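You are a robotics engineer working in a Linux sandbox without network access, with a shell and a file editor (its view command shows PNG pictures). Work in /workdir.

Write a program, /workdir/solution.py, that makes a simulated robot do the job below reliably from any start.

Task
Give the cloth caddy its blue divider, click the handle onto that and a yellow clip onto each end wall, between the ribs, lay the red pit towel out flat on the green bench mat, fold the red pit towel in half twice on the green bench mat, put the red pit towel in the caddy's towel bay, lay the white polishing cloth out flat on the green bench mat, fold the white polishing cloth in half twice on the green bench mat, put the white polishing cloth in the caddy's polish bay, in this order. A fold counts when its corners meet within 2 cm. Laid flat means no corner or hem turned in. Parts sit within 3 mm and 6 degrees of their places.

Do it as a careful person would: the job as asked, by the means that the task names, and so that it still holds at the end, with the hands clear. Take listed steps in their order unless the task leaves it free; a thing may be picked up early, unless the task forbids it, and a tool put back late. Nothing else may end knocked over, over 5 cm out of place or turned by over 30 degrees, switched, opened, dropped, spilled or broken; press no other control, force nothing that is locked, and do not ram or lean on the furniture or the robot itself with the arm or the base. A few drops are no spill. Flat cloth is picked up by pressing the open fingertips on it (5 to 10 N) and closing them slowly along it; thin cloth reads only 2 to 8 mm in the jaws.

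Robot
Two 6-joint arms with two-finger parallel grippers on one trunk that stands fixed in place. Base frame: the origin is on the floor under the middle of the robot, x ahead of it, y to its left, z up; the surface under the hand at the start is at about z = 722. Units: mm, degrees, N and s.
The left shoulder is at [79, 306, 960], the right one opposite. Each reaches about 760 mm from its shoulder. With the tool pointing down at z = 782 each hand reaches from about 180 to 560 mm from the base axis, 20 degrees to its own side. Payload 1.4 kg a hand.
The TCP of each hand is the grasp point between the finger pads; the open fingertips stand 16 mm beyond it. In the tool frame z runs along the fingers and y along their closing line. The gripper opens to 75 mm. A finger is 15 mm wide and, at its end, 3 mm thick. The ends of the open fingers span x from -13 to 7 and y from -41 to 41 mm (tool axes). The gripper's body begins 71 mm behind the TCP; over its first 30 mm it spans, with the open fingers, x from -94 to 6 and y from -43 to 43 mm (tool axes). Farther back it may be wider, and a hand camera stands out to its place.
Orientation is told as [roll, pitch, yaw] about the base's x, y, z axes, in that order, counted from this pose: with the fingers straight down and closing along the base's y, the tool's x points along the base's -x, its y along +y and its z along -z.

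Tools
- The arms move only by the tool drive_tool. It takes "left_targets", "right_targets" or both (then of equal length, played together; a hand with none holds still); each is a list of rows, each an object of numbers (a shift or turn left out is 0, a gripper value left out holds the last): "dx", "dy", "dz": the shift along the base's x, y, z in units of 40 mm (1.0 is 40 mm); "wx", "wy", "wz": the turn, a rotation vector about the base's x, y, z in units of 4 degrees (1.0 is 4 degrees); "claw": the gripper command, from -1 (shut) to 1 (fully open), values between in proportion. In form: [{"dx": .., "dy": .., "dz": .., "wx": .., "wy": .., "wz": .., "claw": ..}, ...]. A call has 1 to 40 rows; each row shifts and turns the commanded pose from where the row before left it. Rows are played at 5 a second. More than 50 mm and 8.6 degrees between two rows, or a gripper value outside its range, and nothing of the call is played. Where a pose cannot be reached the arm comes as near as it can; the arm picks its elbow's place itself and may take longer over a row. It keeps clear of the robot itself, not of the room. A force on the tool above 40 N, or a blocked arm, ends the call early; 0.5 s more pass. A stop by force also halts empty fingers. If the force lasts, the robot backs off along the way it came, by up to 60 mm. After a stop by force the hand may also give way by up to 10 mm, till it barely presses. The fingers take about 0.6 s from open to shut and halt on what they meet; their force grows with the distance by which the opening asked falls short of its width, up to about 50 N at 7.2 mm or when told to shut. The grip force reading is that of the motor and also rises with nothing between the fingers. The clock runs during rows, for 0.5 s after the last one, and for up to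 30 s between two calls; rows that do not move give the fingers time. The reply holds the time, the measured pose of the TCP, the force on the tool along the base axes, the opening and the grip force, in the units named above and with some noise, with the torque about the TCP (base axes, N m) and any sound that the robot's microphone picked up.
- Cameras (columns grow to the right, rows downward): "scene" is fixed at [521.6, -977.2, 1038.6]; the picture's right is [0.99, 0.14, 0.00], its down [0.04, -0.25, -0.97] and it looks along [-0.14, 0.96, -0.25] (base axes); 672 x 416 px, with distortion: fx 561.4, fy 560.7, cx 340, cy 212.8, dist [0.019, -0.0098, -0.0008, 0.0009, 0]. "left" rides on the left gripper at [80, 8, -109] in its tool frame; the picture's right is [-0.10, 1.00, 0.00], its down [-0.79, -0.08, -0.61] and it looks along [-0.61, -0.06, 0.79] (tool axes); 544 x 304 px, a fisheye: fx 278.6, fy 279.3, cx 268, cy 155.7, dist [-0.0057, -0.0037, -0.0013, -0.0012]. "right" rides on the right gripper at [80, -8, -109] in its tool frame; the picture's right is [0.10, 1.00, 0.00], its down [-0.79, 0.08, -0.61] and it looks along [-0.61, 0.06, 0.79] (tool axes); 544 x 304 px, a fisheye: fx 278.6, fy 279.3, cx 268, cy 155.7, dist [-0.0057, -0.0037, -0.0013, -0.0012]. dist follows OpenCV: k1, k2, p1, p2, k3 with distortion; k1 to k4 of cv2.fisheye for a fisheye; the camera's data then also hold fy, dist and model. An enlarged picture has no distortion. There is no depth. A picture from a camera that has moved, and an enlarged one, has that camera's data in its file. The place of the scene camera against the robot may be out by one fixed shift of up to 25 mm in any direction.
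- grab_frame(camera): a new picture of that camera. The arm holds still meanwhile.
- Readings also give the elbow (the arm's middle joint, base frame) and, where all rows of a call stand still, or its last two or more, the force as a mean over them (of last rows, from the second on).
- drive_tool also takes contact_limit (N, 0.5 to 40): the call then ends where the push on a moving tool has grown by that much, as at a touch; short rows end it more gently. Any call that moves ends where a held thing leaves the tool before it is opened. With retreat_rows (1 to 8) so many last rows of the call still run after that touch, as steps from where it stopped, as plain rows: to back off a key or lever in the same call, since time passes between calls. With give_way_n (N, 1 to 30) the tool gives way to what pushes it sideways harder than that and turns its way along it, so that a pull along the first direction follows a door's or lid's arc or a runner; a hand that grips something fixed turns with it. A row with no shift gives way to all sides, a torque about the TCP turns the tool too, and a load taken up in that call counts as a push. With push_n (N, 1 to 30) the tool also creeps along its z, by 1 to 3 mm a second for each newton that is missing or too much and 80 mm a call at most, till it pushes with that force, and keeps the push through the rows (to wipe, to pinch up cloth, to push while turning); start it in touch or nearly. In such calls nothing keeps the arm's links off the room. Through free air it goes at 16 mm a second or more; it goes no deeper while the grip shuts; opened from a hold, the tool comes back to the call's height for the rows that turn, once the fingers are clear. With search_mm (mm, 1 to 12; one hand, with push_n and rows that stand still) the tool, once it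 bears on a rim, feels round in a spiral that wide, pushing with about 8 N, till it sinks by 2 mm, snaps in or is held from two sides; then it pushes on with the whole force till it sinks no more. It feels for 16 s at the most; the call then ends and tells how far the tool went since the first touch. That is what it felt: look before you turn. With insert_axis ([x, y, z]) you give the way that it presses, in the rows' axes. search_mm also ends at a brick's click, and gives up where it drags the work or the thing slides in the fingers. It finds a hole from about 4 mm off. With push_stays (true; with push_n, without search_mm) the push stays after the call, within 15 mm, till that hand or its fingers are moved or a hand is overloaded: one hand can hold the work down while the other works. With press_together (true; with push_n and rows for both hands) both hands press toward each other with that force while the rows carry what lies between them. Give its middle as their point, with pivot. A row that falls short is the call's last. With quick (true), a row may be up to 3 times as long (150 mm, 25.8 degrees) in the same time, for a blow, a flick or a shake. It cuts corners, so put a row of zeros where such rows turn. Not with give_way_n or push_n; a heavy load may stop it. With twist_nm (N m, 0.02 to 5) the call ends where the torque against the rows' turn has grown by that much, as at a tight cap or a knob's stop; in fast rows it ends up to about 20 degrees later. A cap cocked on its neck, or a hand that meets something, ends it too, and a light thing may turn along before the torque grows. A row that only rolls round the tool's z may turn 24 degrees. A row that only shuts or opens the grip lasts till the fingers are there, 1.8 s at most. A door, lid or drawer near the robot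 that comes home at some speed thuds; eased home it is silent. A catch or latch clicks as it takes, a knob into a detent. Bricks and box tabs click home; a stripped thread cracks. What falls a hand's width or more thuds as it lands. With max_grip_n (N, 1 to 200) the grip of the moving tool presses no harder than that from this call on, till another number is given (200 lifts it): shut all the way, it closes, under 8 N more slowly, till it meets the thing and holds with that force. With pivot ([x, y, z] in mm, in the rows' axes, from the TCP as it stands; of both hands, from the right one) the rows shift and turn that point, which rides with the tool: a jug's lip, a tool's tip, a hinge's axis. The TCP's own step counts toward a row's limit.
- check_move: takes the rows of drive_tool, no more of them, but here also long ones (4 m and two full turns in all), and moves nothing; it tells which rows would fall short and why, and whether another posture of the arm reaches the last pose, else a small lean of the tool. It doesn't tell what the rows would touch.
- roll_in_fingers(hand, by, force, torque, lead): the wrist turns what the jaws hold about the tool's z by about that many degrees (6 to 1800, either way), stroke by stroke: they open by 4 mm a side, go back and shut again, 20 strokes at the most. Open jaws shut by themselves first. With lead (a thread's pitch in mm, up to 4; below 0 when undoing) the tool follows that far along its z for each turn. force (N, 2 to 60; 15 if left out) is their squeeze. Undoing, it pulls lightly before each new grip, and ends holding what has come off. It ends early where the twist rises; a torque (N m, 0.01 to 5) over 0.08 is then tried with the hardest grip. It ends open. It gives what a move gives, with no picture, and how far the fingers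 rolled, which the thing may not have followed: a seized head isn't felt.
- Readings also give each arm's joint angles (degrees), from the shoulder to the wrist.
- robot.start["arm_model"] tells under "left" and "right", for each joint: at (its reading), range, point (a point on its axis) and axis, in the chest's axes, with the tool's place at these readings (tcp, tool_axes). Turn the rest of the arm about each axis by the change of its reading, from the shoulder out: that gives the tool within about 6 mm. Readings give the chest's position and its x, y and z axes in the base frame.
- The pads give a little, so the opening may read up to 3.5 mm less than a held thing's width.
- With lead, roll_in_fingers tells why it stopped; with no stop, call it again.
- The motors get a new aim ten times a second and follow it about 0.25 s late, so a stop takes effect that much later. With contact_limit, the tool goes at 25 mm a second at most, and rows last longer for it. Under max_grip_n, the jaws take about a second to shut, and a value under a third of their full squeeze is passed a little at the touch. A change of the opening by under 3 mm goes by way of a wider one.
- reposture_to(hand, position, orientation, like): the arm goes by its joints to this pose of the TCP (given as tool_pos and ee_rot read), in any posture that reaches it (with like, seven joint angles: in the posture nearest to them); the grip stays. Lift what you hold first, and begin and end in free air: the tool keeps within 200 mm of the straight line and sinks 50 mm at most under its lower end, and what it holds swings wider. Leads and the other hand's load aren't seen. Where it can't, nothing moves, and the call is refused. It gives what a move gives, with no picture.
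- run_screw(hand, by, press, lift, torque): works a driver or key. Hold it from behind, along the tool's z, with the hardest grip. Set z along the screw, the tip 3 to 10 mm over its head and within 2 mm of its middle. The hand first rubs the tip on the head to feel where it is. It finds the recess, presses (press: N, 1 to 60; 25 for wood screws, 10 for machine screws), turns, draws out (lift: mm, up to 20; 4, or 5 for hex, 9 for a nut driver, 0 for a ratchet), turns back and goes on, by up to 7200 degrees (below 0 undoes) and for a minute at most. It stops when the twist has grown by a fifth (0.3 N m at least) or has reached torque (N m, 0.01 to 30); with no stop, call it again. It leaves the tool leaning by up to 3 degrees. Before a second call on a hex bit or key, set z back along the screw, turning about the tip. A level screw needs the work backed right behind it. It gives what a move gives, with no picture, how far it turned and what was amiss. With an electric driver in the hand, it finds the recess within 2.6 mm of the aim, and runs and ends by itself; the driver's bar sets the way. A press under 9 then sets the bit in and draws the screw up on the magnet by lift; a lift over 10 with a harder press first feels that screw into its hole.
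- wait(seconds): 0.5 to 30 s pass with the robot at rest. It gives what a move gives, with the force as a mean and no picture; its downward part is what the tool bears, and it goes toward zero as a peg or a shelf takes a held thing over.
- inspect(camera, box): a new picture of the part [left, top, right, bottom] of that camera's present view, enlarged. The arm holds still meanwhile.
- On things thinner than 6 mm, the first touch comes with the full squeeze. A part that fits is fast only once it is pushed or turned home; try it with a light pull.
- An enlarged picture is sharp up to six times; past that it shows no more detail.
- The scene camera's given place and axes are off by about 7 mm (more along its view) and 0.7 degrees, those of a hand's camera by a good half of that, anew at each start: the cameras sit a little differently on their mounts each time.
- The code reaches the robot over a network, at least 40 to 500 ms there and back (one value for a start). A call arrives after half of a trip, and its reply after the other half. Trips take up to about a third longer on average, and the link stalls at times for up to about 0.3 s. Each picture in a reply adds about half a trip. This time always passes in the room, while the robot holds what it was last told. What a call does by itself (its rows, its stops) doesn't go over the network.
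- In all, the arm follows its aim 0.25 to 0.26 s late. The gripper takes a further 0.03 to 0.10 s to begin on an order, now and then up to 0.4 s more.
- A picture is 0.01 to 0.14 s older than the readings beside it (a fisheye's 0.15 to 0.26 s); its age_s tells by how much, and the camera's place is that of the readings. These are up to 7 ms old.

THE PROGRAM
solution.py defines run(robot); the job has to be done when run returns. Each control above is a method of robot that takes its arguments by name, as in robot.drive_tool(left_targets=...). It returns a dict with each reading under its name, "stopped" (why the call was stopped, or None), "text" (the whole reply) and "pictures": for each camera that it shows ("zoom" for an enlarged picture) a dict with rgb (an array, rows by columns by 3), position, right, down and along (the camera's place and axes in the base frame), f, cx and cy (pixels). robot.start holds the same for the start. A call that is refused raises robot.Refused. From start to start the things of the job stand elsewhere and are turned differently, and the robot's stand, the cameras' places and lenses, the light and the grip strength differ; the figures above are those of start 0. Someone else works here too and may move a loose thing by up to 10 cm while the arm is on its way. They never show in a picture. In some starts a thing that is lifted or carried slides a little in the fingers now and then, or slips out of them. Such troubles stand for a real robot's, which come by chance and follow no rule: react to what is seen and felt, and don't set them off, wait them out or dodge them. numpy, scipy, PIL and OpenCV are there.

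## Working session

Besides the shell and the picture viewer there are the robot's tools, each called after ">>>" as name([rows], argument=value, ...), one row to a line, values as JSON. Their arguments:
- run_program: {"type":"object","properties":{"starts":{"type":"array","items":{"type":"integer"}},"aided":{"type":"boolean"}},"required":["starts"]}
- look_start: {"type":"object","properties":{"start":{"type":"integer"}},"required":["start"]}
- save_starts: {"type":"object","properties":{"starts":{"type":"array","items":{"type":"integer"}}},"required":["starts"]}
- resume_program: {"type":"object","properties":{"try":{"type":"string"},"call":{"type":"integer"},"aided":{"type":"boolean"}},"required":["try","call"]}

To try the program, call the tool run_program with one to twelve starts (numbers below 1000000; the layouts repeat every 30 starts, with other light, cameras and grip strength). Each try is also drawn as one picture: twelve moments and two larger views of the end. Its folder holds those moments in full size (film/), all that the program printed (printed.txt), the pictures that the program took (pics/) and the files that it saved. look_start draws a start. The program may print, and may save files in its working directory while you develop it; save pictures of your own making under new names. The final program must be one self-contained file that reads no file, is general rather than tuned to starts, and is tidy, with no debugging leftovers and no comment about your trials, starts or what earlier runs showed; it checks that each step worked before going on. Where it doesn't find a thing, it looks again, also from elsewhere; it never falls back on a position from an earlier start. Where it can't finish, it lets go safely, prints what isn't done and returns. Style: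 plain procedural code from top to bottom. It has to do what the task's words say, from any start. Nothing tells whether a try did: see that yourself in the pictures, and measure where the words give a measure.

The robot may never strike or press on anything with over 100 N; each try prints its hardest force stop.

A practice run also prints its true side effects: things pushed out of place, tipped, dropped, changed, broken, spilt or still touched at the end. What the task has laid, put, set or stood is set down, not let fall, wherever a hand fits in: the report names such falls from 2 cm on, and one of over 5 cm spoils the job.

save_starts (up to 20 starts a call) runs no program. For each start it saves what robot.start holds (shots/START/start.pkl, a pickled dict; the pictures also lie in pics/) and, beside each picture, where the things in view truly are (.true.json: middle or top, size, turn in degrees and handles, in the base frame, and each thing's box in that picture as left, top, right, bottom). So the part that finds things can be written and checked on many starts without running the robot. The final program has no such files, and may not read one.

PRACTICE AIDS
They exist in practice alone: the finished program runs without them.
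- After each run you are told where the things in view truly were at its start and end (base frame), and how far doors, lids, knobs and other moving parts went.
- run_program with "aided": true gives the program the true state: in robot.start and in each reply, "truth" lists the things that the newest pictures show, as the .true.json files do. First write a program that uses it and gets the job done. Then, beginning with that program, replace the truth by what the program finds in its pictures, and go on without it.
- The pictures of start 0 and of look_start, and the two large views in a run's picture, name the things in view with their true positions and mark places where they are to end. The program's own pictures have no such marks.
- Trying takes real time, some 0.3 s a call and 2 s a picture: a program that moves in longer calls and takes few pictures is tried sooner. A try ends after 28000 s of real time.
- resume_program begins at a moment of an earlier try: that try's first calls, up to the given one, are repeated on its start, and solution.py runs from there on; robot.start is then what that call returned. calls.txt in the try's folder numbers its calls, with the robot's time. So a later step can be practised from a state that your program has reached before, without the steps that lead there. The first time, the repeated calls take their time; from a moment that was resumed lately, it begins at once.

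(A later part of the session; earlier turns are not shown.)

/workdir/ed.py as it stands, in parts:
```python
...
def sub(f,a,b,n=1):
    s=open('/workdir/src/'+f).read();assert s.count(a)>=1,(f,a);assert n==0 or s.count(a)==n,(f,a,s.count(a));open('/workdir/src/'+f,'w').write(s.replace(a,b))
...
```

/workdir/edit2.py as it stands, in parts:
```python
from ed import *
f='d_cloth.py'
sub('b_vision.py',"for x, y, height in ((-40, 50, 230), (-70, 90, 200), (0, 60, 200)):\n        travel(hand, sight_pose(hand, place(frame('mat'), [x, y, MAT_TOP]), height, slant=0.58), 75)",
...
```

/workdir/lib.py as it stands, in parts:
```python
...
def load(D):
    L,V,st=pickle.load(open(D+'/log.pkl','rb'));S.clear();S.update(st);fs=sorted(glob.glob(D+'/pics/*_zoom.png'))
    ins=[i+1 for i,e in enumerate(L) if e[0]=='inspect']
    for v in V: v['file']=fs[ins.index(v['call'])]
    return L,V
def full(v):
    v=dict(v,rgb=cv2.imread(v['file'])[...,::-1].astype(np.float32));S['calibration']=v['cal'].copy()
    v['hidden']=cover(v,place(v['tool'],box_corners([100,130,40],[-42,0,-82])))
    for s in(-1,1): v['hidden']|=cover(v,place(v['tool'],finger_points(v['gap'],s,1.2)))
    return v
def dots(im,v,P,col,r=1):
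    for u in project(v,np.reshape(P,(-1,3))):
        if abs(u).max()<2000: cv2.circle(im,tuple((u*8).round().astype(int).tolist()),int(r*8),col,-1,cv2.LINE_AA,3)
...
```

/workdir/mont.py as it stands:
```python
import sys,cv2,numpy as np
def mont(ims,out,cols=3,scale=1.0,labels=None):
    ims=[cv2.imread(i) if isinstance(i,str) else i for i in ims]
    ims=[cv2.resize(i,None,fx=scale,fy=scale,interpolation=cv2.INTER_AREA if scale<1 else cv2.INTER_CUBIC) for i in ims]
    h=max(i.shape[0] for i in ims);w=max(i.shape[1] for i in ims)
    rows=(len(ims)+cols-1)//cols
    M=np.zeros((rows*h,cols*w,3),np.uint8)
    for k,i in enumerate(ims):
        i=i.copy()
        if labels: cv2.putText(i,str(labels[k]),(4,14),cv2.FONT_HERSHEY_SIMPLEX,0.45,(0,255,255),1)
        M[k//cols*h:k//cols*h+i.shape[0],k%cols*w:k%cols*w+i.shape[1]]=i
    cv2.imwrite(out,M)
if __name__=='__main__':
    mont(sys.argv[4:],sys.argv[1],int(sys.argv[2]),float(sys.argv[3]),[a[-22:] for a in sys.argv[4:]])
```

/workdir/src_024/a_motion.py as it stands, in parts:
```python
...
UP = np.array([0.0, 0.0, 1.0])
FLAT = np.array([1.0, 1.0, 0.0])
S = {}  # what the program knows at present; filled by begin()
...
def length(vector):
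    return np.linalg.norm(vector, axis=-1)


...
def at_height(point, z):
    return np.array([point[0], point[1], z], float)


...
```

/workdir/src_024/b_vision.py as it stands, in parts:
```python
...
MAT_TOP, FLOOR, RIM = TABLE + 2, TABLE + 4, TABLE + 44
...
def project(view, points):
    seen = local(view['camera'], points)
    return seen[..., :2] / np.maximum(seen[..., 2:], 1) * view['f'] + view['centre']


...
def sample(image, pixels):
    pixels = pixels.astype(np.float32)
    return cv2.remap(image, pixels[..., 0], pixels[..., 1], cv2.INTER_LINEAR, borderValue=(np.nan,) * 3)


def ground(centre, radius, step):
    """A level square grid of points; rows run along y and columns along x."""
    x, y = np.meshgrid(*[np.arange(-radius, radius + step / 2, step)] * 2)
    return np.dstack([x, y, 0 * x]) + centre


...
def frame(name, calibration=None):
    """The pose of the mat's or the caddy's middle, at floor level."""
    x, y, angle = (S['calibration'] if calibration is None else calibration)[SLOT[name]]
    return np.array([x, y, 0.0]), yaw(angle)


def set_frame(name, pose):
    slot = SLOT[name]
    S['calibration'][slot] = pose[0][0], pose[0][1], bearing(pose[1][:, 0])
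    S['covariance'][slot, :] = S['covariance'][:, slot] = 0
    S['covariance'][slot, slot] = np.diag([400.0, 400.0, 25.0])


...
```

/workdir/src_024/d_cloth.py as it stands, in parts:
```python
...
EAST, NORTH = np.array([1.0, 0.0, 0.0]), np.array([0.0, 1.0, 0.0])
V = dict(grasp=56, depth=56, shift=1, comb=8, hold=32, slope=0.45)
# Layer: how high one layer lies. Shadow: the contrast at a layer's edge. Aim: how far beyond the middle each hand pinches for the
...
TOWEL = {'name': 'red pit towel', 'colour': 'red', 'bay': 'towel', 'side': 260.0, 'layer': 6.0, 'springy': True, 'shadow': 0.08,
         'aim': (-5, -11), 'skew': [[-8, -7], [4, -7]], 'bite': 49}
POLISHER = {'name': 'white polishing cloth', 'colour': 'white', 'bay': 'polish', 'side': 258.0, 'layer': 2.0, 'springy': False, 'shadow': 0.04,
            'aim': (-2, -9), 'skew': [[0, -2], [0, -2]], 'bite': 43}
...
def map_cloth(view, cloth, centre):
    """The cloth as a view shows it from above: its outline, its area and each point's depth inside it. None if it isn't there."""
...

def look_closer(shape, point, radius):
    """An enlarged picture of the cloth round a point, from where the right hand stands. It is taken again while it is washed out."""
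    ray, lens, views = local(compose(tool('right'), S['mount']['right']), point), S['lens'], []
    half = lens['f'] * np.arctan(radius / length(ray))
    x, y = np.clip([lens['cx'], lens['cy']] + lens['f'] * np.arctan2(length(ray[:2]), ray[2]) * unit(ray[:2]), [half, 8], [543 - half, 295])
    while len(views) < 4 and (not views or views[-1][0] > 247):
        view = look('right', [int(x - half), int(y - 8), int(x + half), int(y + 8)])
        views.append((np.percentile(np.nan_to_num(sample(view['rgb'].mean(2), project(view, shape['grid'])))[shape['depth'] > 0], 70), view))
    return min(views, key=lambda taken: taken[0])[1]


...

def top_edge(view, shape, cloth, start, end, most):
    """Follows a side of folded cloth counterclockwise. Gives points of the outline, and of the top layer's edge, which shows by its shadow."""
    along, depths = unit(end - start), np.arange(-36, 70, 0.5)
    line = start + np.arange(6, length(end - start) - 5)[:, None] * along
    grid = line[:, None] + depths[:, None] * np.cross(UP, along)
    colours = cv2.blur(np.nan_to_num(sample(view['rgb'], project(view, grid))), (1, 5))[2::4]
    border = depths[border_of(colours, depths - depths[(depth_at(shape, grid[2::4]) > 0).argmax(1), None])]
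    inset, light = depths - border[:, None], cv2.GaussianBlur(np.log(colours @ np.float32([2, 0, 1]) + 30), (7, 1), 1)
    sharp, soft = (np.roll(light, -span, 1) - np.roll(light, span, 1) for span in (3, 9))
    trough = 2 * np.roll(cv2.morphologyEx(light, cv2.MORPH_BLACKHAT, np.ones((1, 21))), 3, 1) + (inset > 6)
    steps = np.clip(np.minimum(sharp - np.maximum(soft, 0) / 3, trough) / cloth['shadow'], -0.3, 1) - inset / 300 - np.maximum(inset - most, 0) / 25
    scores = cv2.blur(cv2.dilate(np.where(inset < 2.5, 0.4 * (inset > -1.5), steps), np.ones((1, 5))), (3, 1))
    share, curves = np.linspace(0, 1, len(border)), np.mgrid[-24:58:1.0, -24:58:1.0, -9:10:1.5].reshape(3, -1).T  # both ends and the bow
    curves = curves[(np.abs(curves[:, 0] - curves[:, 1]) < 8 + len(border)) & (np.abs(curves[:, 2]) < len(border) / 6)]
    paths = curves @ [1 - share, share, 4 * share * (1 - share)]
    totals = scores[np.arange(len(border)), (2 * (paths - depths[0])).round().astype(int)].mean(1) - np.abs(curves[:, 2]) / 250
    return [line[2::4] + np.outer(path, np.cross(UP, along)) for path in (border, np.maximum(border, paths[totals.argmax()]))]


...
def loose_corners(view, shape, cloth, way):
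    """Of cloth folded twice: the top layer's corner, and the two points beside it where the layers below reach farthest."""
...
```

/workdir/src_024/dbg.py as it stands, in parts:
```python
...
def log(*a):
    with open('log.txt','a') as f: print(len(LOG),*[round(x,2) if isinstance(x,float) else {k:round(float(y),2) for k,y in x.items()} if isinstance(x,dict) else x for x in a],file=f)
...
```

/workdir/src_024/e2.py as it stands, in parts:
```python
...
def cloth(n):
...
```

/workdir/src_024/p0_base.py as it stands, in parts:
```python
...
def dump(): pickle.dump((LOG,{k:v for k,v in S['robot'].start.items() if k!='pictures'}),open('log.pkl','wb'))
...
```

```bash
cd /workdir; for d in runs/021_start* runs/020_start*; do s=${d##*start}; if ((s%2)); then echo "## $d"; grep -E "STACK|===== (stow|fold2)|stow |SETTLE|VIRTUAL" $d/log.txt | grep -v "STACK fold" | sed -e "s/'//g; s/, /,/g" | cut -c1-150; fi; done
```

```text
## runs/021_start181
118 ===== fold2 295.8 31.8 {grasp: 70.0,depth: 42.0,shift: 1.0,comb: 3.0,slope: 0.45}
130 STACK seen gap 98 (12,-8)(7,-9)(-86,0) z [ 1  8 10 12] 0.28 est 16 (12,-8)(13,-10)(11,-8)(3,-6)(2,2) stroke (-10,7)
138 STACK seen gap 99 (11,-8)(4,-8)(-88,-5) z [ 1  8 13 15] 0.28 est 16 (5,-8)(12,-11)(10,-8)(2,-6)(1,1) stroke (-7,7)
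138 ===== stow 352.1 55 0.7 False
141 stow 0.0 right [ 0.0 -1.0  0.0] 106.17
146 STACK stowed gap 89 (7,-8)(-1,-4)(-81,3) z [ 1  9 13 19] 0.23
146 VIRTUAL [-7.6 15.3] [-76.5 -60.4] [57.0 76.5]
251 ===== fold2 672.2 31.8 {grasp: 56.0,depth: 42.0,shift: 1.0,comb: 3.0,slope: 0.45}
262 STACK seen gap 31 (-13,28)(-1,24)(-7,29) z [1 2 9 7] 0.25 est 12 (-6,28)(0,21)(-7,27)(-2,26)(-9,16) stroke (-5,-6)
262 ===== stow 703.1 55 0.7 True
265 stow 4.03 right [-0.0 -1.0  0.0] 94.28
268 STACK stowed gap 38 (-2,17)(0,33)(-9,37) z [ 7  3 13  9] 0.25
270 SETTLE True
270 STACK settled gap 38 (-2,17)(0,33)(-9,37) z [ 7  3 13  9] 0.25
## runs/021_start187
103 ===== fold2 262.1 43.0 {grasp: 70.0,depth: 56.0,shift: 1.0,comb: 3.0,slope: 0.45}
114 STACK seen gap 46 (8,-6)(33,-5)(44,-14) z [ 1  1  1 11] 0.27 est 47 (32,-3)(45,-14)(31,-4)(5,-2)(0,3) stroke (-36,9)
121 STACK seen gap 9 (4,-4)(4,1)(9,-2) z [ 1  2  1 17] 0.26 est 11 (10,0)(11,-2)(9,-1)(5,-2)(0,3) stroke (-8,1)
121 ===== stow 313.9 32 0.45 False
124 stow 0.0 right [-0.0 -1.0  0.0] 89.12
129 STACK stowed gap 24 (3,-4)(-1,4)(17,-12) z [1 2 2 7] 0.24
129 VIRTUAL [-2.7  6.1] [-70.5 -66.0] [62.2 70.5]
256 ===== fold2 730.3 43.0 {grasp: 70.0,depth: 56.0,shift: 1.0,comb: 8.0,slope: 0.45}
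267 STACK seen gap 25 (1,-1)(5,-25)(6,-13) z [ 1  2 37 10] 0.26 est 25 (-16,2)(6,-10)(-1,0)(4,-2)(0,4) stroke (13,-1)
275 STACK seen gap 50 (1,0)(34,-36)(19,-13) z [1 3 6 1] 0.28 est 49 (-2,-5)(33,-34)(-1,0)(4,-2)(0,4) stroke (-13,20)
283 STACK seen gap 40 (-4,4)(25,-24)(3,6) z [2 1 6 1] 0.27 est 37 (3,11)(21,-19)(-3,11)(3,-2)(0,4) stroke (-10,5)
290 STACK seen gap 41 (-4,5)(23,-19)(-4,12) z [2 2 1 1] 0.27 est 39 (-3,14)(18,-15)(-7,15)(4,-1)(0,5) stroke (-6,2)
290 ===== stow 807.5 32 0.7 True
293 stow 5.03 right [-0.1 -1.0  0.0] 93.56
296 STACK stowed gap 50 (0,6)(-7,-29)(12,17) z [ 3  5  3 12] 0.24
298 SETTLE True
298 STACK settled gap 50 (0,6)(-7,-29)(12,17) z [ 3  5  3 12] 0.24
## runs/021_start191
99 ===== fold2 240.1 31.8 {grasp: 56.0,depth: 42.0,shift: 1.0,comb: 8.0,slope: 0.45}
111 STACK seen gap 18 (-7,2)(8,4)(-9,11) z [1 2 8 6] 0.27 est 21 (-9,12)(7,3)(-12,12)(0,3)(-2,3) stroke (0,-5)
119 STACK seen gap 15 (-7,2)(8,5)(-7,6) z [1 2 6 8] 0.26 est 13 (-6,8)(7,3)(6,4)(0,3)(-2,3) stroke (-1,-3)
119 ===== stow 287.8 55 0.45 False
122 stow 0.0 right [-0.0 -1.0  0.0] 93.24
127 STACK stowed gap 27 (2,2)(17,-6)(1,16) z [ 1  2  1 12] 0.25
127 VIRTUAL [-3.5  1.9] [-69.0 -74.6] [63.0 66.0]
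213 ===== fold2 564.9 43.0 {grasp: 56.0,depth: 56.0,shift: 1.0,comb: 8.0,slope: 0.45}
225 STACK seen gap 13 (-3,1)(7,9)(2,5) z [ 4  5 11 12] 0.26 est 11 (1,9)(8,8)(6,9)(-1,3)(-3,3) stroke (-6,-6)
225 ===== stow 596.8 32 0.7 False
228 stow 0.0 right [-0.0 -1.0  0.0] 90.47
233 STACK stowed gap 18 (0,2)(16,7)(18,-1) z [ 1  7  5 29] 0.25
233 VIRTUAL [-5.1 12.0] [-73.5 -63.0] [60.0 79.5]
297 ===== fold2 826.3 31.8 {grasp: 56.0,depth: 42.0,shift: 1.0,comb: 8.0,slope: 0.45}
309 STACK seen gap 27 (-9,5)(12,4)(-12,17) z [1 3 1 8] 0.27 est 27 (-12,15)(11,2)(-13,16)(4,2)(0,4) stroke (3,-6)
317 STACK seen gap 24 (-9,5)(15,1)(-7,8) z [ 1  4  2 13] 0.26 est 19 (-3,8)(14,-1)(10,2)(4,2)(0,4) stroke (-3,-1)
317 ===== stow 873.9 32 0.7 True
320 stow 6.05 right [-0.0 -1.0  0.0] 98.23
323 STACK stowed gap 36 (0,22)(16,11)(4,36) z [ 3  8  5 23] 0.23
325 SETTLE True
325 STACK settled gap 36 (0,22)(16,11)(4,36) z [ 3  8  5 23] 0.23
## runs/021_start205
95 ===== fold2 229.1 31.8 {grasp: 70.0,depth: 42.0,shift: 1.0,comb: 3.0,slope: 0.45}
187 ===== fold2 457.7 43.0 {grasp: 56.0,depth: 56.0,shift: 1.0,comb: 3.0,slope: 0.45}
201 STACK seen gap 20 (0,-2)(20,2)(9,-1) z [ 1  3  3 11] 0.27 est 21 (11,0)(21,-1)(19,0)(1,-1)(-1,-6) stroke (-16,-3)
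209 STACK seen gap 16 (-8,0)(8,0)(-6,-3) z [ 1  2  6 13] 0.26 est 12 (-3,-1)(9,-2)(7,-1)(1,-1)(0,-6) stroke (-2,-2)
209 ===== stow 506.9 55 0.45 False
212 stow 0.0 right [ 0.0 -1.0  0.0] 92.5
217 STACK stowed gap 25 (8,14)(20,15)(10,19) z [ 1 11 13 25] 0.25
217 VIRTUAL [0.4 2.2] [-67.5 -70.1] [67.5 69.7]
## runs/021_start209
102 ===== fold2 258.5 43.0 {grasp: 70.0,depth: 56.0,shift: 1.0,comb: 3.0,slope: 0.45}
116 STACK seen gap 28 (1,0)(28,-4)(20,0) z [1 4 1 4] 0.28 est 30 (20,1)(27,-7)(18,-1)(-1,1)(-3,1) stroke (-25,4)
123 STACK seen gap 19 (0,0)(16,0)(-3,0) z [1 3 6 6] 0.27 est 21 (-5,1)(17,-3)(15,-1)(0,1)(-2,1) stroke (-7,2)
133 STACK seen gap 25 (0,0)(15,0)(-10,4) z [1 3 6 5] 0.28 est 27 (-11,3)(16,-5)(14,-1)(0,1)(-2,1) stroke (-4,2)
141 STACK seen gap 32 (0,0)(14,0)(-16,10) z [1 2 7 3] 0.28 est 33 (-15,10)(15,-4)(13,-1)(0,1)(-2,1) stroke (-1,-2)
141 ===== stow 349.4 55 0.45 False
144 stow 0.0 right [-0.0 -1.0  0.0] 105.35
149 STACK stowed gap 31 (1,4)(20,-2)(-3,19) z [1 2 4 4] 0.27
149 VIRTUAL [-6.8  3.8] [-73.5 -73.5] [64.5 72.0]
204 ===== fold2 535.2 31.8 {grasp: 70.0,depth: 42.0,shift: 1.0,comb: 8.0,slope: 0.45}
218 STACK seen gap 25 (-7,1)(12,-15)(1,-5) z [ 1  3 11  9] 0.27 est 27 (2,-6)(14,-18)(-4,-1)(0,-4)(-5,2) stroke (-10,11)
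225 STACK seen gap 33 (-8,1)(10,-14)(-15,8) z [ 1  3 13  6] 0.28 est 36 (-14,8)(12,-15)(-16,7)(0,-4)(-5,2) stroke (-2,3)
225 ===== stow 590.9 55 0.45 False
228 stow 0.0 right [-0.0 -1.0  0.0] 98.33
233 STACK stowed gap 37 (1,9)(16,-7)(-2,25) z [ 4  6 22  9] 0.27
233 VIRTUAL [0.2 4.5] [-67.5 -77.6] [70.4 73.5]
## runs/020_start151
237 ===== fold2 591.5 49 36
237 STACK strip gap 255 [0 0] [ 1 -5] [-254   -3] [-252    0] z [ 7 10 10 10] 0.48
250 STACK comb gap 11 [1 1] [ 0 -2] [-9 -3] [ 1 -4] z [ 4  7 17 16] 0.24
259 ===== stow 638.6
259 stow 0.06 right [-0.0 -1.0  0.0] 69.82
269 STACK stowed gap 51 [-368   45] [-381   94] [-381   90] [-379   93] z [18 18 23 18] 0.2
## runs/020_start157
141 ===== fold2 323.0 49 56
141 STACK strip gap 263 [0 0] [ 6 -5] [-252  -11] [-257  -15] z [2 3 3 2] 0.52
150 STACK comb gap 11 [0 0] [ 2 -4] [ 6 -8] [-4 -3] z [ 1  2  5 11] 0.27
156 ===== stow 362.7
156 stow 0.0 right [-0.0 -1.0  0.0] 71.4
166 STACK stowed gap 13 [-343   83] [-344   85] [-336   75] [-336   81] z [ 3 11  7 24] 0.24
237 ===== fold2 563.3 24 36
237 STACK strip gap 263 [0 0] [ 9 10] [-244   54] [-252   43] z [ 3 10 10  3] 0.49
252 STACK comb gap 130 [0 0] [-8 28] [-13  19] [-111   68] z [ 3  3 23  3] 0.28
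## runs/020_start161
128 ===== fold2 310.9 49 56
128 STACK strip gap 258 [0 0] [-1  0] [-258   13] [-256   16] z [1 2 2 1] 0.5
136 STACK comb gap 25 [0 0] [-6  5] [-6 -7] [-25   2] z [ 1  1 13 21] 0.27
147 STACK wipe at 30 f 1.5 gap 19 [0 0] [-2  6] [ 4 -3] [-11   8] z [ 1  1 14 16] 0.26
151 ===== stow 366.6
151 stow 0.0 right [ 0.0 -1.0  0.0] 70.86
161 STACK stowed gap 26 [-369   40] [-364   50] [-357   37] [-372   58] z [ 3  6  3 29] 0.21
214 ===== fold2 547.8 24 56
214 STACK strip gap 257 [0 0] [0 5] [-257    6] [-257   -4] z [ 4  8 17  5] 0.5
229 STACK comb gap 43 [0 0] [-2  7] [40  0] [21 -6] z [ 3  7  3 20] 0.29
239 STACK wipe at 30 f 1.5 gap 39 [0 0] [-27  12] [12 11] [-11   7] z [ 4  7  3 22] 0.26
248 STACK wipe at 30 f 3.5 gap 42 [-2  0] [-43  11] [-7 14] [-29   9] z [ 3  7  3 21] 0.25
260 STACK back gap 101 [-160  -45] [-252   -3] [-218  -12] [-239   -3] z [ 4 19 12 37] 0.21
## runs/020_start167
149 ===== fold2 425.4 49 56
149 STACK strip gap 261 [0 0] [-5  1] [-261    7] [-256   12] z [9 9 2 1] 0.51
158 STACK comb gap 35 [-3  0] [-12   5] [ 10 -22] [-16  -1] z [10 11 11 20] 0.25
168 STACK wipe at 70 f 3.5 gap 49 [-3  0] [-13   7] [  9 -18] [-26  16] z [10 11 13 14] 0.27
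179 STACK back gap 169 [-22 -48] [-93  10] [-137  -60] [-184    1] z [14  4 10 33] 0.35
## runs/020_start175
130 ===== fold2 337.4 42 56
130 STACK strip gap 257 [0 0] [-7  4] [-251   -4] [-257   -6] z [1 8 8 3] 0.5
140 STACK comb gap 22 [0 1] [-7  5] [-3  7] [-19  13] z [ 1  5  9 11] 0.26
150 STACK wipe at 70 f 1.5 gap 10 [0 1] [-6  5] [1 3] [-9  4] z [ 1  5  4 11] 0.26
153 ===== stow 390.4
153 stow 0.0 right [-0.0 -1.0  0.0] 69.92
163 STACK stowed gap 13 [-376   41] [-375   43] [-374   35] [-364   36] z [3 5 3 8] 0.19
236 ===== fold2 610.2 32 36
236 STACK strip gap 258 [0 0] [-4  1] [-257  -19] [-256   -9] z [ 4 19  9  4] 0.5
245 STACK comb gap 25 [0 0] [-3  3] [14  5] [-9 15] z [ 3 10 17 24] 0.27
257 STACK wipe at 70 f 1.5 gap 22 [0 0] [-3  3] [13  1] [-8  8] z [ 3 11 18 26] 0.26
270 STACK back gap 112 [-127  -17] [-206    4] [-211    3] [-236    8] z [ 3 15 19 28] 0.28
## runs/020_start179
148 ===== fold2 345.6 42 56
148 STACK strip gap 259 [0 0] [-6  2] [-259  -14] [-258   -9] z [ 3  3 13  1] 0.5
161 STACK comb gap 20 [0 0] [-9  5] [ 0 -9] [-19  -4] z [ 2  2  8 25] 0.26
171 STACK wipe at 70 f 3.5 gap 22 [0 0] [-9  6] [ 0 -2] [-21   4] z [ 2  1  5 27] 0.26
182 STACK back gap 247 [ -3 -10] [-66  22] [-125    2] [-250  -23] z [8 1 4 1] 0.35
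```

```bash
cd /workdir; for d in runs/021_start*; do s=${d##*start}; if ((s%2==0)); then echo "## $d"; grep -E "STACK|===== (stow|fold2)|SETTLE" $d/log.txt | grep -v "STACK fold\|settled" | sed -e "s/'//g; s/, /,/g; s/grasp: 56.0,depth: 56.0,//; s/comb: 8.0,//; s/STACK //" | cut -c1-130; fi; done
```

```text
## runs/021_start180
89 ===== fold2 204.4 52 {shift: 1.0,slope: 0.7}
100 seen gap 15 (-3,-2)(6,0)(-8,-4) z [ 3  9 13 24] 0.26 est 13 (-6,-6)(6,-3)(5,-2)(3,0)(7,-5) stroke (2,4)
100 ===== stow 226.4 95 0.45 False
108 stowed gap 42 (10,31)(10,39)(-7,41) z [ 3  3  3 14] 0.24
183 ===== fold2 474.4 52 {shift: 1.3,slope: 0.7}
199 seen gap 15 (7,-13)(13,-4)(7,-9) z [ 3  8 11 23] 0.26 est 14 (9,-11)(13,-6)(12,-5)(6,0)(11,-14) stroke (-10,4)
199 ===== stow 500.5 65 0.45 False
207 stowed gap 19 (17,-5)(18,6)(10,8) z [ 3  3  7 22] 0.27
## runs/021_start184
88 ===== fold2 211.2 46 {shift: 1.0,slope: 0.45}
102 seen gap 40 (8,-2)(39,-7)(34,-7) z [ 3  9  3 13] 0.29 est 28 (32,-5)(36,-9)(32,-7)(11,-1)(9,-1) stroke (-24,6)
102 ===== stow 234.3 65 0.45 False
110 stowed gap 58 (24,-9)(56,-15)(53,-13) z [3 4 3 9] 0.29
184 ===== fold2 456.0 58 {shift: 1.3,slope: 0.45}
200 seen gap 25 (-2,0)(-2,-2)(-25,2) z [ 3  9 17 23] 0.27 est 24 (-25,4)(-3,-1)(-4,0)(0,4)(-1,1) stroke (15,-2)
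208 seen gap 21 (13,-5)(13,-7)(-7,-2) z [ 3  7 17 24] 0.27 est 19 (-5,-2)(13,-9)(9,-5)(0,4)(-1,1) stroke (-5,8)
216 seen gap 23 (9,-2)(8,-3)(-13,6) z [ 3  8 16 23] 0.27 est 23 (-12,4)(8,-4)(-14,6)(-1,3)(-2,1) stroke (0,2)
216 ===== stow 509.8 35 0.7 False
224 stowed gap 24 (7,-1)(9,-2)(-13,8) z [ 3  6 20 25] 0.26
273 ===== fold2 685.4 58 {shift: 1.3,slope: 0.45}
289 seen gap 17 (1,-5)(12,-3)(-5,-1) z [ 3  9 15 21] 0.27 est 17 (-3,0)(13,-7)(12,-4)(2,3)(1,-4) stroke (-4,2)
297 seen gap 17 (1,-5)(11,-2)(-6,0) z [ 3  9 15 21] 0.26 est 16 (-5,1)(11,-4)(10,-2)(2,3)(1,-4) stroke (-2,1)
297 ===== stow 726.4 65 0.7 True
303 stowed gap 26 (13,6)(23,13)(7,16) z [ 5  5  9 18] 0.27
305 SETTLE True
## runs/021_start186
78 ===== fold2 162.1 46 {shift: 1.0,slope: 0.7}
88 seen gap 20 (4,-6)(14,-6)(-6,-2) z [ 3  9 12 24] 0.27 est 18 (-4,-2)(14,-9)(13,-7)(10,1)(10,-8) stroke (5,2)
96 seen gap 18 (6,-6)(17,-7)(0,-1) z [ 3  9 11 24] 0.27 est 19 (1,-2)(18,-9)(0,-1)(10,1)(10,-8) stroke (0,2)
96 ===== stow 196.3 65 0.45 False
104 stowed gap 22 (9,-1)(16,3)(-4,11) z [ 3  8 11 23] 0.27
165 ===== fold2 392.2 58 {shift: 1.3,slope: 0.7}
175 seen gap 17 (2,-9)(1,-4)(-13,-2) z [ 3  8 18 25] 0.26 est 21 (-12,1)(1,-6)(-5,-1)(6,1)(6,-11) stroke (9,-6)
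183 seen gap 16 (9,-13)(10,-10)(-4,-7) z [ 3  6 19 26] 0.27 est 18 (-2,-6)(10,-12)(-4,-1)(6,2)(6,-10) stroke (3,5)
191 seen gap 15 (12,-8)(12,-5)(-1,-1) z [ 3  4 21 26] 0.27 est 14 (-1,0)(12,-6)(12,-5)(6,2)(6,-10) stroke (0,-1)
191 ===== stow 441.2 35 0.7 False
199 stowed gap 7 (1,-7)(6,-2)(-1,-2) z [ 3  8 31 39] 0.25
272 ===== fold2 667.3 58 {shift: 1.3,slope: 0.7}
281 seen gap 21 (1,-3)(-4,-1)(-18,-11) z [ 3 12 17 22] 0.27 est 16 (-5,-11)(-1,-4)(-2,-2)(8,-7)(7,1) stroke (3,8)
290 seen gap 17 (1,-2)(-4,3)(-16,-3) z [ 3 12 14 22] 0.28 est 24 (-16,-3)(-1,-4)(-5,3)(8,-7)(7,1) stroke (15,0)
297 seen gap 16 (15,-5)(14,-1)(1,-6) z [ 3 11 16 22] 0.28 est 13 (1,-5)(14,-3)(13,-2)(8,-7)(7,1) stroke (0,1)
297 ===== stow 714.8 35 0.7 True
303 stowed gap 20 (20,-2)(12,5)(1,2) z [ 5  7 13 23] 0.26
305 SETTLE True
## runs/021_start198
## runs/021_start202
131 ===== fold2 296.8 46 {shift: 1.0,slope: 0.45}
147 seen gap 26 (4,-7)(22,2)(9,-21) z [ 4  9 11 44] 0.27 est 44 (-22,-7)(22,-1)(18,2)(5,3)(5,-5) stroke (5,3)
155 seen gap 23 (5,-7)(22,1)(22,-7) z [ 4  8  5 16] 0.27 est 16 (21,-3)(21,-1)(20,0)(5,3)(5,-6) stroke (-16,1)
155 ===== stow 336.7 65 0.45 False
163 stowed gap 30 (13,-7)(30,1)(28,0) z [ 3  5  3 13] 0.27
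## runs/021_start204
102 ===== fold2 258.9 58 {shift: 1.3,slope: 0.7}
112 seen gap 13 (4,-10)(1,1)(-7,-3) z [ 3  9 15 22] 0.26 est 17 (-5,2)(2,-2)(0,0)(1,2)(7,-11) stroke (0,-6)
120 seen gap 11 (4,-10)(4,-8)(-4,-10) z [ 4  9 16 23] 0.26 est 15 (-3,-8)(4,-10)(-4,0)(1,2)(7,-11) stroke (-2,3)
120 ===== stow 296.8 95 0.45 False
128 stowed gap 47 (15,20)(2,46)(-9,46) z [2 3 3 9] 0.25
183 ===== fold2 508.3 52 {shift: 1.3,slope: 0.7}
193 seen gap 19 (8,-9)(0,8)(-6,3) z [ 4  7 15 21] 0.26 est 19 (-5,4)(7,-11)(-1,7)(4,2)(7,-6) stroke (2,-6)
202 seen gap 17 (10,-10)(2,5)(-3,0) z [ 4  7 16 22] 0.26 est 17 (-2,-1)(9,-12)(0,4)(4,2)(7,-6) stroke (-2,-1)
202 ===== stow 547.8 65 0.45 False
210 stowed gap 24 (13,-9)(3,9)(-3,9) z [ 3  4 14 21] 0.26
286 ===== fold2 761.7 52 {shift: 1.3,slope: 0.45}
298 seen gap 15 (7,-2)(14,-5)(5,-11) z [ 3  9 13 23] 0.26 est 8 (7,-9)(15,-8)(13,-5)(10,-2)(9,-2) stroke (-2,7)
298 ===== stow 787.5 35 0.45 True
304 stowed gap 18 (8,7)(16,9)(12,9) z [ 5  8 11 22] 0.25
306 SETTLE True
## runs/021_start208
95 ===== fold2 238.0 58 {shift: 1.3,slope: 0.7}
105 seen gap 14 (4,-12)(10,-9)(-4,-6) z [ 3  9 14 21] 0.27 est 17 (-2,-7)(11,-11)(-4,-3)(7,1)(8,-12) stroke (3,3)
113 seen gap 17 (8,-8)(17,-4)(2,2) z [ 3  8 12 22] 0.26 est 17 (5,-1)(17,-8)(2,1)(7,1)(8,-12) stroke (-3,-1)
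113 ===== stow 286.6 95 0.7 False
121 stowed gap 73 (22,17)(32,49)(29,67) z [3 2 3 3] 0.22
217 ===== fold2 606.2 52 {shift: 1.0,slope: 0.45}
296 ===== fold2 847.2 58 {shift: 1.3,slope: 0.7}
306 seen gap 27 (4,-4)(-6,-2)(-23,-1) z [ 3 10 18 29] 0.28 est 10 (-5,0)(4,-6)(-3,-3)(5,3)(3,-2) stroke (0,0)
306 ===== stow 870.0 95 0.7 True
312 stowed gap 64 (0,9)(-16,31)(-9,63) z [ 5  5  5 25] 0.23
314 SETTLE True
```

```bash
cd /workdir; cat t66.py | head -40; ls v | head -30; ls runs/021_start191/pics | tail -8
```

```text
from lib import *
import collections
T=collections.defaultdict(lambda:np.zeros(4))
for d in sorted(glob.glob(f'runs/{sys.argv[1]}_start*')):
    L,Vs=load(d);t=0
    for e in L:
        w=e[4].split('>');w=[x for x in w if x not in('send','do','lay_flat')];k='>'.join(w[-2:])+':'+e[0][:4]
        t2=e[2].get('time_s',t);rows=len(e[1].get('left_targets',e[1].get('right_targets',[])))
        T[k]+=[1,t2-t,rows*.2,e[5]];t=t2
    print(d[-3:],open(d+'/log.txt').read().split('\n')[-2],end=' | ')
print();tot=sum(T.values());print('total',tot)
for k,v in sorted(T.items(),key=lambda x:-x[1][3])[:22]: print(k.ljust(45),int(v[0]),'sim',round(v[1]/v[0],1),'rows',round(v[2]/v[0],1),'real',round(v[3]/v[0],1),'share',round(100*v[3]/tot[3],1))
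a.png
b.png
c.png
366_zoom.json
366_zoom.png
367_zoom.json
367_zoom.png
368_zoom.json
368_zoom.png
376_zoom.json
376_zoom.png
```

```bash
cd /workdir; grep -n "^def \|^[A-Z_, ]* = " src/b_vision.py | cut -c1-170; sed -n '/^def look(/,/^def /p;/^def sight_pose/,/^def /p' src/b_vision.py; cat t70.py | head -40; cat lib.py | head -50
```

```text
3:WIDE, AHEAD, BELOW, FINGERS = [60, 0, 484, 200], [90, 0, 454, 200], [90, 0, 454, 60], [170, 60, 370, 260]
4:MAT_TOP, FLOOR, RIM = TABLE + 2, TABLE + 4, TABLE + 44
5:MAT, CADDY, LABEL = np.array([320.0, 330.0, 2.0]), np.array([358.0, 178.0, 43.6]), np.array([42.0, 120.0, 0.0])
8:def finger_points(gap, side, margin=0.0):
18:def box_corners(size, centre=(0, 0, 0)):
22:def project(view, points):
27:def cover(view, points):
34:def camera_mount(hand, errors):
38:def camera_pose(view, errors):
42:def picture_pose(picture):
47:def look(hand, box=AHEAD):
64:def blanked(view, boxes):
74:def paler(hue, among):
80:def share_of_mat(channel, mat):
85:def tint(view, name):
107:def sample(image, pixels):
112:def ground(centre, radius, step):
118:def find_rectangle(evidence, grid, size, border):
134:def box_edges(size, centre, margin, spacing, top_only=False):
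146:def placed_edges(pose, edges):
152:def find_edges(view, image, edges, span, outermost=False):
170:def exact_edges(view, pixels, normals):
178:def misfit(view, points, pixels, normals):
185:def by_motion(points, gradient, pivot):
190:def weights(residual, scale):
194:def narrowing(span):
200:def frame(name, calibration=None):
206:def set_frame(name, pose):
213:def fitted_parts():
218:def loosen(name, distance):
223:LANDMARKS = [('mat', 'green', box_edges(MAT, (TABLE + 1) * UP, 15, 6, True)),
228:def sight_crossing(view, points, z):
234:def over_caddy(view, points, z, margin):
238:def in_sight(view, colour, edges):
246:def motion_between(first, second):
250:def view_spread(view):
258:def locate(view, span=12, names=('caddy', 'mat'), least=0.5):
307:def fingertip_pixel(view, near):
319:def measure_fingertips(hand):
340:def find_landmark(name, views):
355:def parking(hand):
359:def park(hand):
363:def change_to(hand):
369:def sight_pose(hand, point, height, spin=0, least_tilt=0, slant=0.2):
381:def calibrate_on(hand, name, stances, refind):
396:def caddy_in_place(view):
408:def survey():
def look(hand, box=AHEAD):
    """Takes an undistorted picture with a hand's camera."""
    if S['queue'][hand]:
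        pause(hand, 1)
    play()
    renew_commands()
    picture = S['robot'].inspect(camera=hand, box=box)['pictures']['zoom']
    view = {'hand': hand, 'rgb': np.asarray(picture['rgb'], np.float32), 'f': picture['f'],
            'centre': np.array([picture['cx'], picture['cy']]) - 0.4, 'read': reading(hand)}
    view['camera'] = camera_pose(view, errors_of(hand))
    view['tool'] = true_pose(hand, view['read'], errors_of(hand))
    view['hidden'] = cover(view, place(view['tool'], box_corners([100, 130, 40], [-42, 0, -82])))
    for side in (-1, 1):
        view['hidden'] |= cover(view, place(view['tool'], finger_points(opening(hand), side, 1.2)))
    return view


def blanked(view, boxes):
def sight_pose(hand, point, height, spin=0, least_tilt=0, slant=0.2):
    """A pose whose camera, at a height over a point, sees it at a slant to the fingers' direction (the tips are at 0.58)."""
    poses = []
    for tilt in range(least_tilt, 62, 2):
        rotation = yaw(outward(hand, point)) @ turn([0, -tilt, 0]) @ yaw(spin) @ DOWN
        sight = rotation @ [-slant, 0, 1]
        poses.append((point + sight * height / min(sight[2], -0.3) - rotation @ S['mount'][hand][0], rotation))
        if reserve(hand, poses[-1]) > 4:
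            return poses[-1]
    return max(poses, key=lambda pose: reserve(hand, pose))


def calibrate_on(hand, name, stances, refind):
from lib import *
ims=[];names=[]
for d in sorted(sum([glob.glob(f'runs/{b}_start*') for b in sys.argv[1:]],[])):
    if not os.path.exists(d+'/log.pkl'): continue
    L,Vs=load(d)
    for v in Vs:
        if v['hand']=='left' and any('stow' in e[4] for e in L[max(0,v['call']-4):v['call']]): ims.append(v['file']);names.append(d[5:]+':%d'%v['call'])
print(len(ims));mont(ims[-15:],'v/a.png',5,.66,names[-15:])
import glob,pickle,os,sys,json
from mont import mont
exec(''.join(open(f).read() for f in sorted(glob.glob('/workdir/src/[a-d]_*.py'))))
np.set_printoptions(suppress=True,linewidth=200,precision=1,floatmode='fixed')
def load(D):
    L,V,st=pickle.load(open(D+'/log.pkl','rb'));S.clear();S.update(st);fs=sorted(glob.glob(D+'/pics/*_zoom.png'))
    ins=[i+1 for i,e in enumerate(L) if e[0]=='inspect']
    for v in V: v['file']=fs[ins.index(v['call'])]
    return L,V
def full(v):
    v=dict(v,rgb=cv2.imread(v['file'])[...,::-1].astype(np.float32));S['calibration']=v['cal'].copy()
    v['hidden']=cover(v,place(v['tool'],box_corners([100,130,40],[-42,0,-82])))
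    for s in(-1,1): v['hidden']|=cover(v,place(v['tool'],finger_points(v['gap'],s,1.2)))
    return v
def dots(im,v,P,col,r=1):
    for u in project(v,np.reshape(P,(-1,3))):
        if abs(u).max()<2000: cv2.circle(im,tuple((u*8).round().astype(int).tolist()),int(r*8),col,-1,cv2.LINE_AA,3)
def overlay(v):
    v=full(v);im=cv2.imread(v['file'])
    for n,c,e in LANDMARKS: e=placed_edges(frame(n),e);dots(im,v,e[in_sight(v,c,e),0],(0,0,255),.7)
    cv2.drawContours(im,cv2.findContours(np.uint8(v['hidden']),0,1)[0],-1,(255,0,255))
    for n,p in v.get('parts',[]): dots(im,v,placed_edges(p,part_edges(n))[:,0],(255,0,0) if n!='divider' else (0,255,255),.7)
    return im
note=note_part=note_shape=note_carries=lambda *a:None
```

```bash
cd /workdir; cat > u1.py <<'E'
from lib import *
# crops of close_up zooms with true corners
b=sys.argv[1];ims=[];names=[]
for a in sys.argv[2:]:
    s,c=a.split(':');L,Vs=load(f'runs/{b}_start{s}')
    i=[k for k,v in enumerate(Vs) if v['call']<=int(c)][-1];v=Vs[i];cl=[u for u in Vs[:i+1] if 'cloth' in u][-1]['cloth']
    im=cv2.imread(v['file']);o=cl['own'][cl.get('order',[0,1,2,3])]
    for p,col in zip(o,[(255,0,0),(0,255,0),(0,255,255),(255,0,255)]): dots(im,v,p,col,2)
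    ims.append(im);names.append(a);print(a,v['camera'][0]-o.mean(0))
mont(ims,'v/a.png',3,.8,names)
E
python3 u1.py 021 208:306 186:281 184:200 181:130 181:262 191:225
```

```text
208:306 [  0.6  49.4 235.9]
186:281 [  4.1  41.8 243.9]
184:200 [ -2.9  52.5 241.5]
181:130 [  7.0  31.3 243.9]
181:262 [ -1.1  45.5 245.4]
191:225 [ -0.2  58.3 255.1]
```

View /workdir/v/a.png

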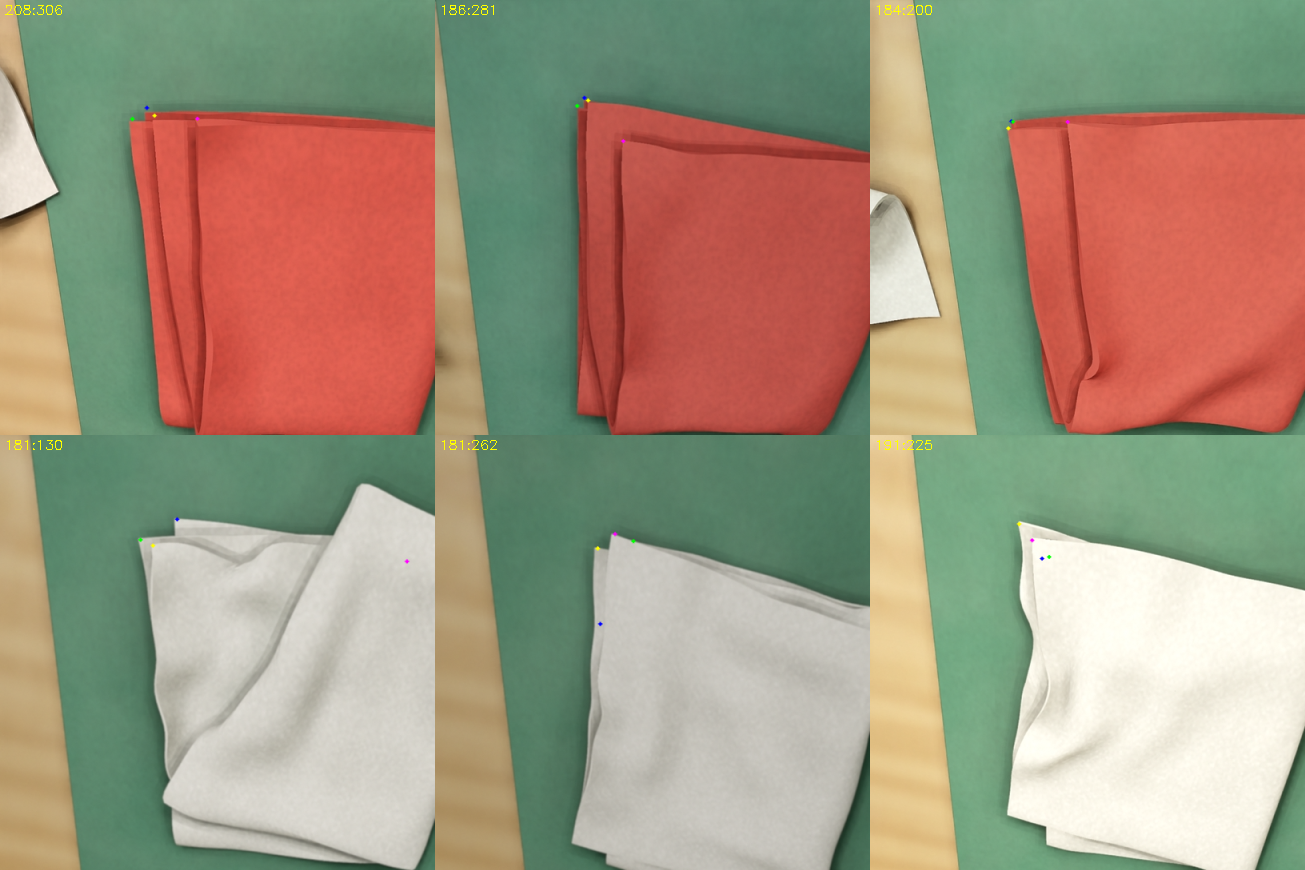

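```bash
cd /workdir; for d in runs/021_start* ; do s=${d##*start}; if ((s%2)); then echo "## $s"; grep -E "HEMS|===== fold " $d/log.txt | sed -e "s/'//g; s/, /,/g; s/\[ */[/g; s/  */ /g; s/\.[0-9]//g; s/HEMS //; s/===== fold white.*/F/" | tr '\n' '|'; echo; fi; done
cat > u2.py <<'E'
from lib import *
# cache of close_up cases
C=[]
for d in sorted(sum([glob.glob(f'runs/{b}_start*') for b in sys.argv[1:]],[])):
    if not os.path.exists(d+'/log.pkl'): continue
    L,Vs=load(d)
    for i,v in enumerate(Vs):
        if v['who'].endswith('close_up>look_closer') and (i+1==len(Vs) or not Vs[i+1]['who'].endswith('look_closer')):
            u=[u for u in Vs[:i+1] if 'cloth' in u][-1]
            if 'order' in u['cloth']: C.append((d[5:].replace('_start',':')+':%d'%v['call'],u,v,{k:S[k] for k in S if k in('holder','fitted','mount','lens','command','calibration','covariance')}))
pickle.dump(C,open('cu.pkl','wb'));print(len(C))
E
python3 u2.py 020 021
cat > u3.py <<'E'
from lib import *
C=pickle.load(open('cu.pkl','rb'));E=[]
for name,u,v,st in C:
    S.update(st);cl=u['cloth'];cloth=TOWEL if cl['springy'] else POLISHER;o=cl['own'][cl['order']]
    shape=map_cloth(full(u),cloth,at_height(cl['outline'].mean(0),MAT_TOP+1+2*cloth['layer']));way=-frame('mat')[1][:,1];B=np.c_[way,np.cross(way,UP)]
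    p=loose_corners(full(v),shape,cloth,way);e=(p[0]-o[3])@B;E.append(e)
    if length(e)>5: print(name,cloth['colour'],e)
E=np.array(E);print(len(E),np.median(E,0),np.percentile(length(E),[50,80,95]))
E
python3 u3.py
```

```text
## 181
94 F|110 est [-1 -8] [17 -10] true [-1 -15] [19 -10]|118 est [7 -1] [-7 -1] true [2 -11] [3 -2]|210 F|235 est [9 0] [8 0] true [-1 -5] [-1 3]|243 est [-12 -8] [8 -9] true [-13 -10] [-11 3]|251 est [-0 4] [9 4] true [3 4] [-25 11]|
## 187
79 F|95 est [-0 -2] [24 -5] true [-4 -11] [29 -7]|103 est [-0 0] [-5 0] true [-3 -8] [6 -3]|236 F|256 est [-4 0] [-5 0] true [1 -3] [-0 -3]|
## 191
67 F|82 est [-7 -6] [21 -9] true [-5 -8] [23 -10]|89 est [10 2] [-1 1] true [6 0] [0 1]|99 est [-7 -1] [-0 -1] true [-6 -5] [-0 1]|191 F|205 est [-4 -3] [9 -3] true [-6 -5] [11 -0]|213 est [-2 -0] [-0 -0] true [-6 -6] [1 3]|280 F|297 est [0 0] [-2 0] true [0 -4] [-0 -2]|
## 205
74 F|87 est [-1 -3] [20 -4] true [-3 -7] [21 -8]|95 est [-8 -1] [0 -1] true [-7 -3] [-1 -3]|151 F|171 est [-10 -9] [18 -12] true [-10 -10] [17 -14]|179 est [11 1] [4 1] true [7 -1] [3 -0]|187 est [-0 -0] [5 -1] true [-3 -4] [4 -0]|
## 209
68 F|83 est [-12 -10] [19 -13] true [-11 -13] [22 -16]|92 est [14 0] [2 -0] true [12 1] [0 1]|102 est [-0 -1] [-0 -1] true [-1 -1] [0 1]|188 F|204 est [6 2] [-6 1] true [2 -3] [0 0]|
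48
021:181:130 white [97.5 -7.9]
021:181:138 white [93.1 -2.4]
021:187:114 white [-12.0   5.6]
021:187:267 white [-21.9  15.0]
021:187:275 white [-20.8   9.0]
021:202:147 red [-31.2  14.5]
021:208:306 red [18.0  1.5]
48 [0.9 0.7] [ 2.3  3.9 31.6]
```

```bash
cd /workdir; cat ed.py; python3 - <<'E'
from ed import *
sub('d_cloth.py','''def top_edge(view, shape, cloth, start, end, most):
    """Follows a side of folded cloth counterclockwise. Gives points of the outline, and of the top layer's edge, which shows by its shadow."""''','''def top_edge(view, shape, cloth, start, end, most):
    """Follows a side of folded cloth counterclockwise. Gives points of the outline, and of the top layer's edge: the innermost clear shadow."""''')
sub('d_cloth.py','''- np.abs(curves[:, 2]) / 250
''','''- np.abs(curves[:, 2]) / 250
    totals += (totals > V['inner']) & ((paths - paths[totals.argmax()]).mean(1) > 6)
''')
sub('d_cloth.py','V = dict(','V = dict(inner=0.6, ')
E
cat > u3.py <<'E'
from lib import *
C=pickle.load(open('cu.pkl','rb'));E=[];R=[]
for name,u,v,st in C:
    S.update(st);cl=u['cloth'];cloth=TOWEL if cl['springy'] else POLISHER;o=cl['own'][cl['order']]
    shape=map_cloth(full(u),cloth,at_height(cl['outline'].mean(0),MAT_TOP+1+2*cloth['layer']));way=-frame('mat')[1][:,1];B=np.c_[way,np.cross(way,UP)];v=full(v);es=[]
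    for V['inner'] in (9,.7,.55,.4):
        p=loose_corners(v,shape,cloth,way);es.append((p[0]-o[3])@B)
    if length(np.array(es)).max()>5: print(name,cloth['colour'],*es)
    g=ground(at_height(p[0]+38*(np.cross(UP,way)-way),o[3,2]),30,.5);col=np.nan_to_num(sample(v['rgb'],project(v,g)));l=cv2.GaussianBlur(np.log(col@np.float32([2,0,1])+30),(0,0),1)
    m=cv2.morphologyEx(l,cv2.MORPH_GRADIENT,np.ones((4,4)))-cv2.morphologyEx(l,cv2.MORPH_GRADIENT,np.ones((13,13)))/3
    R.append((round(float(np.percentile(m,99)/cloth['shadow']),2),name,cloth['colour'][0],round(length((o[:,None]-o)*FLAT).max())))
print(sorted(R)[::-1][:14])
E
python3 u3.py
```

```text
import re
def sub(f,a,b,n=1):
    s=open('/workdir/src/'+f).read();assert s.count(a)>=1,(f,a);assert n==0 or s.count(a)==n,(f,a,s.count(a));open('/workdir/src/'+f,'w').write(s.replace(a,b))
def setdef(f,name,new):
    s=open('/workdir/src/'+f).read();m=re.search(r'^def '+name+r'\(.*?\n\n\n',s,re.S|re.M);assert m,name
    open('/workdir/src/'+f,'w').write(s[:m.start()]+(new.strip('\n')+'\n\n\n' if new.strip() else '')+s[m.end():])
021:181:130 white [97.5 -7.9] [97.5 -7.9] [97.5 -7.9] [97.5 -7.9]
021:181:138 white [93.1 -2.4] [93.1 -2.4] [93.1 -2.4] [93.1 -2.4]
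021:187:114 white [-12.0   5.6] [-12.0   5.6] [-12.0   5.6] [-12.0   5.6]
021:187:267 white [-21.9  15.0] [-21.9  15.0] [-21.9  15.0] [-21.9  15.0]
021:187:275 white [-20.8   9.0] [-20.8   9.0] [-20.8   9.0] [-20.8   9.0]
021:187:283 white [0.9 4.7] [0.9 4.7] [0.9 4.7] [-21.1   5.3]
021:202:147 red [-31.2  14.5] [-31.2  14.5] [-31.2  14.5] [-31.2  14.5]
021:205:209 white [2.5 2.1] [2.5 2.1] [2.5 2.1] [-11.5   1.2]
021:208:306 red [18.0  1.5] [2.0 2.7] [2.0 2.7] [2.0 2.7]
[(3.55, '021:181:130', 'w', 98), (3.42, '021:181:138', 'w', 99), (1.3, '021:202:147', 'r', 26), (1.28, '021:204:298', 'r', 15), (0.67, '021:184:208', 'r', 21), (0.59, '021:187:121', 'w', 9), (0.58, '021:209:133', 'w', 25), (0.51, '021:209:123', 'w', 19), (0.46, '021:187:114', 'w', 46), (0.44, '021:187:290', 'w', 41), (0.44, '021:187:267', 'w', 25), (0.43, '021:187:275', 'w', 50), (0.41, '021:187:283', 'w', 40), (0.39, '021:181:262', 'w', 31)]
```

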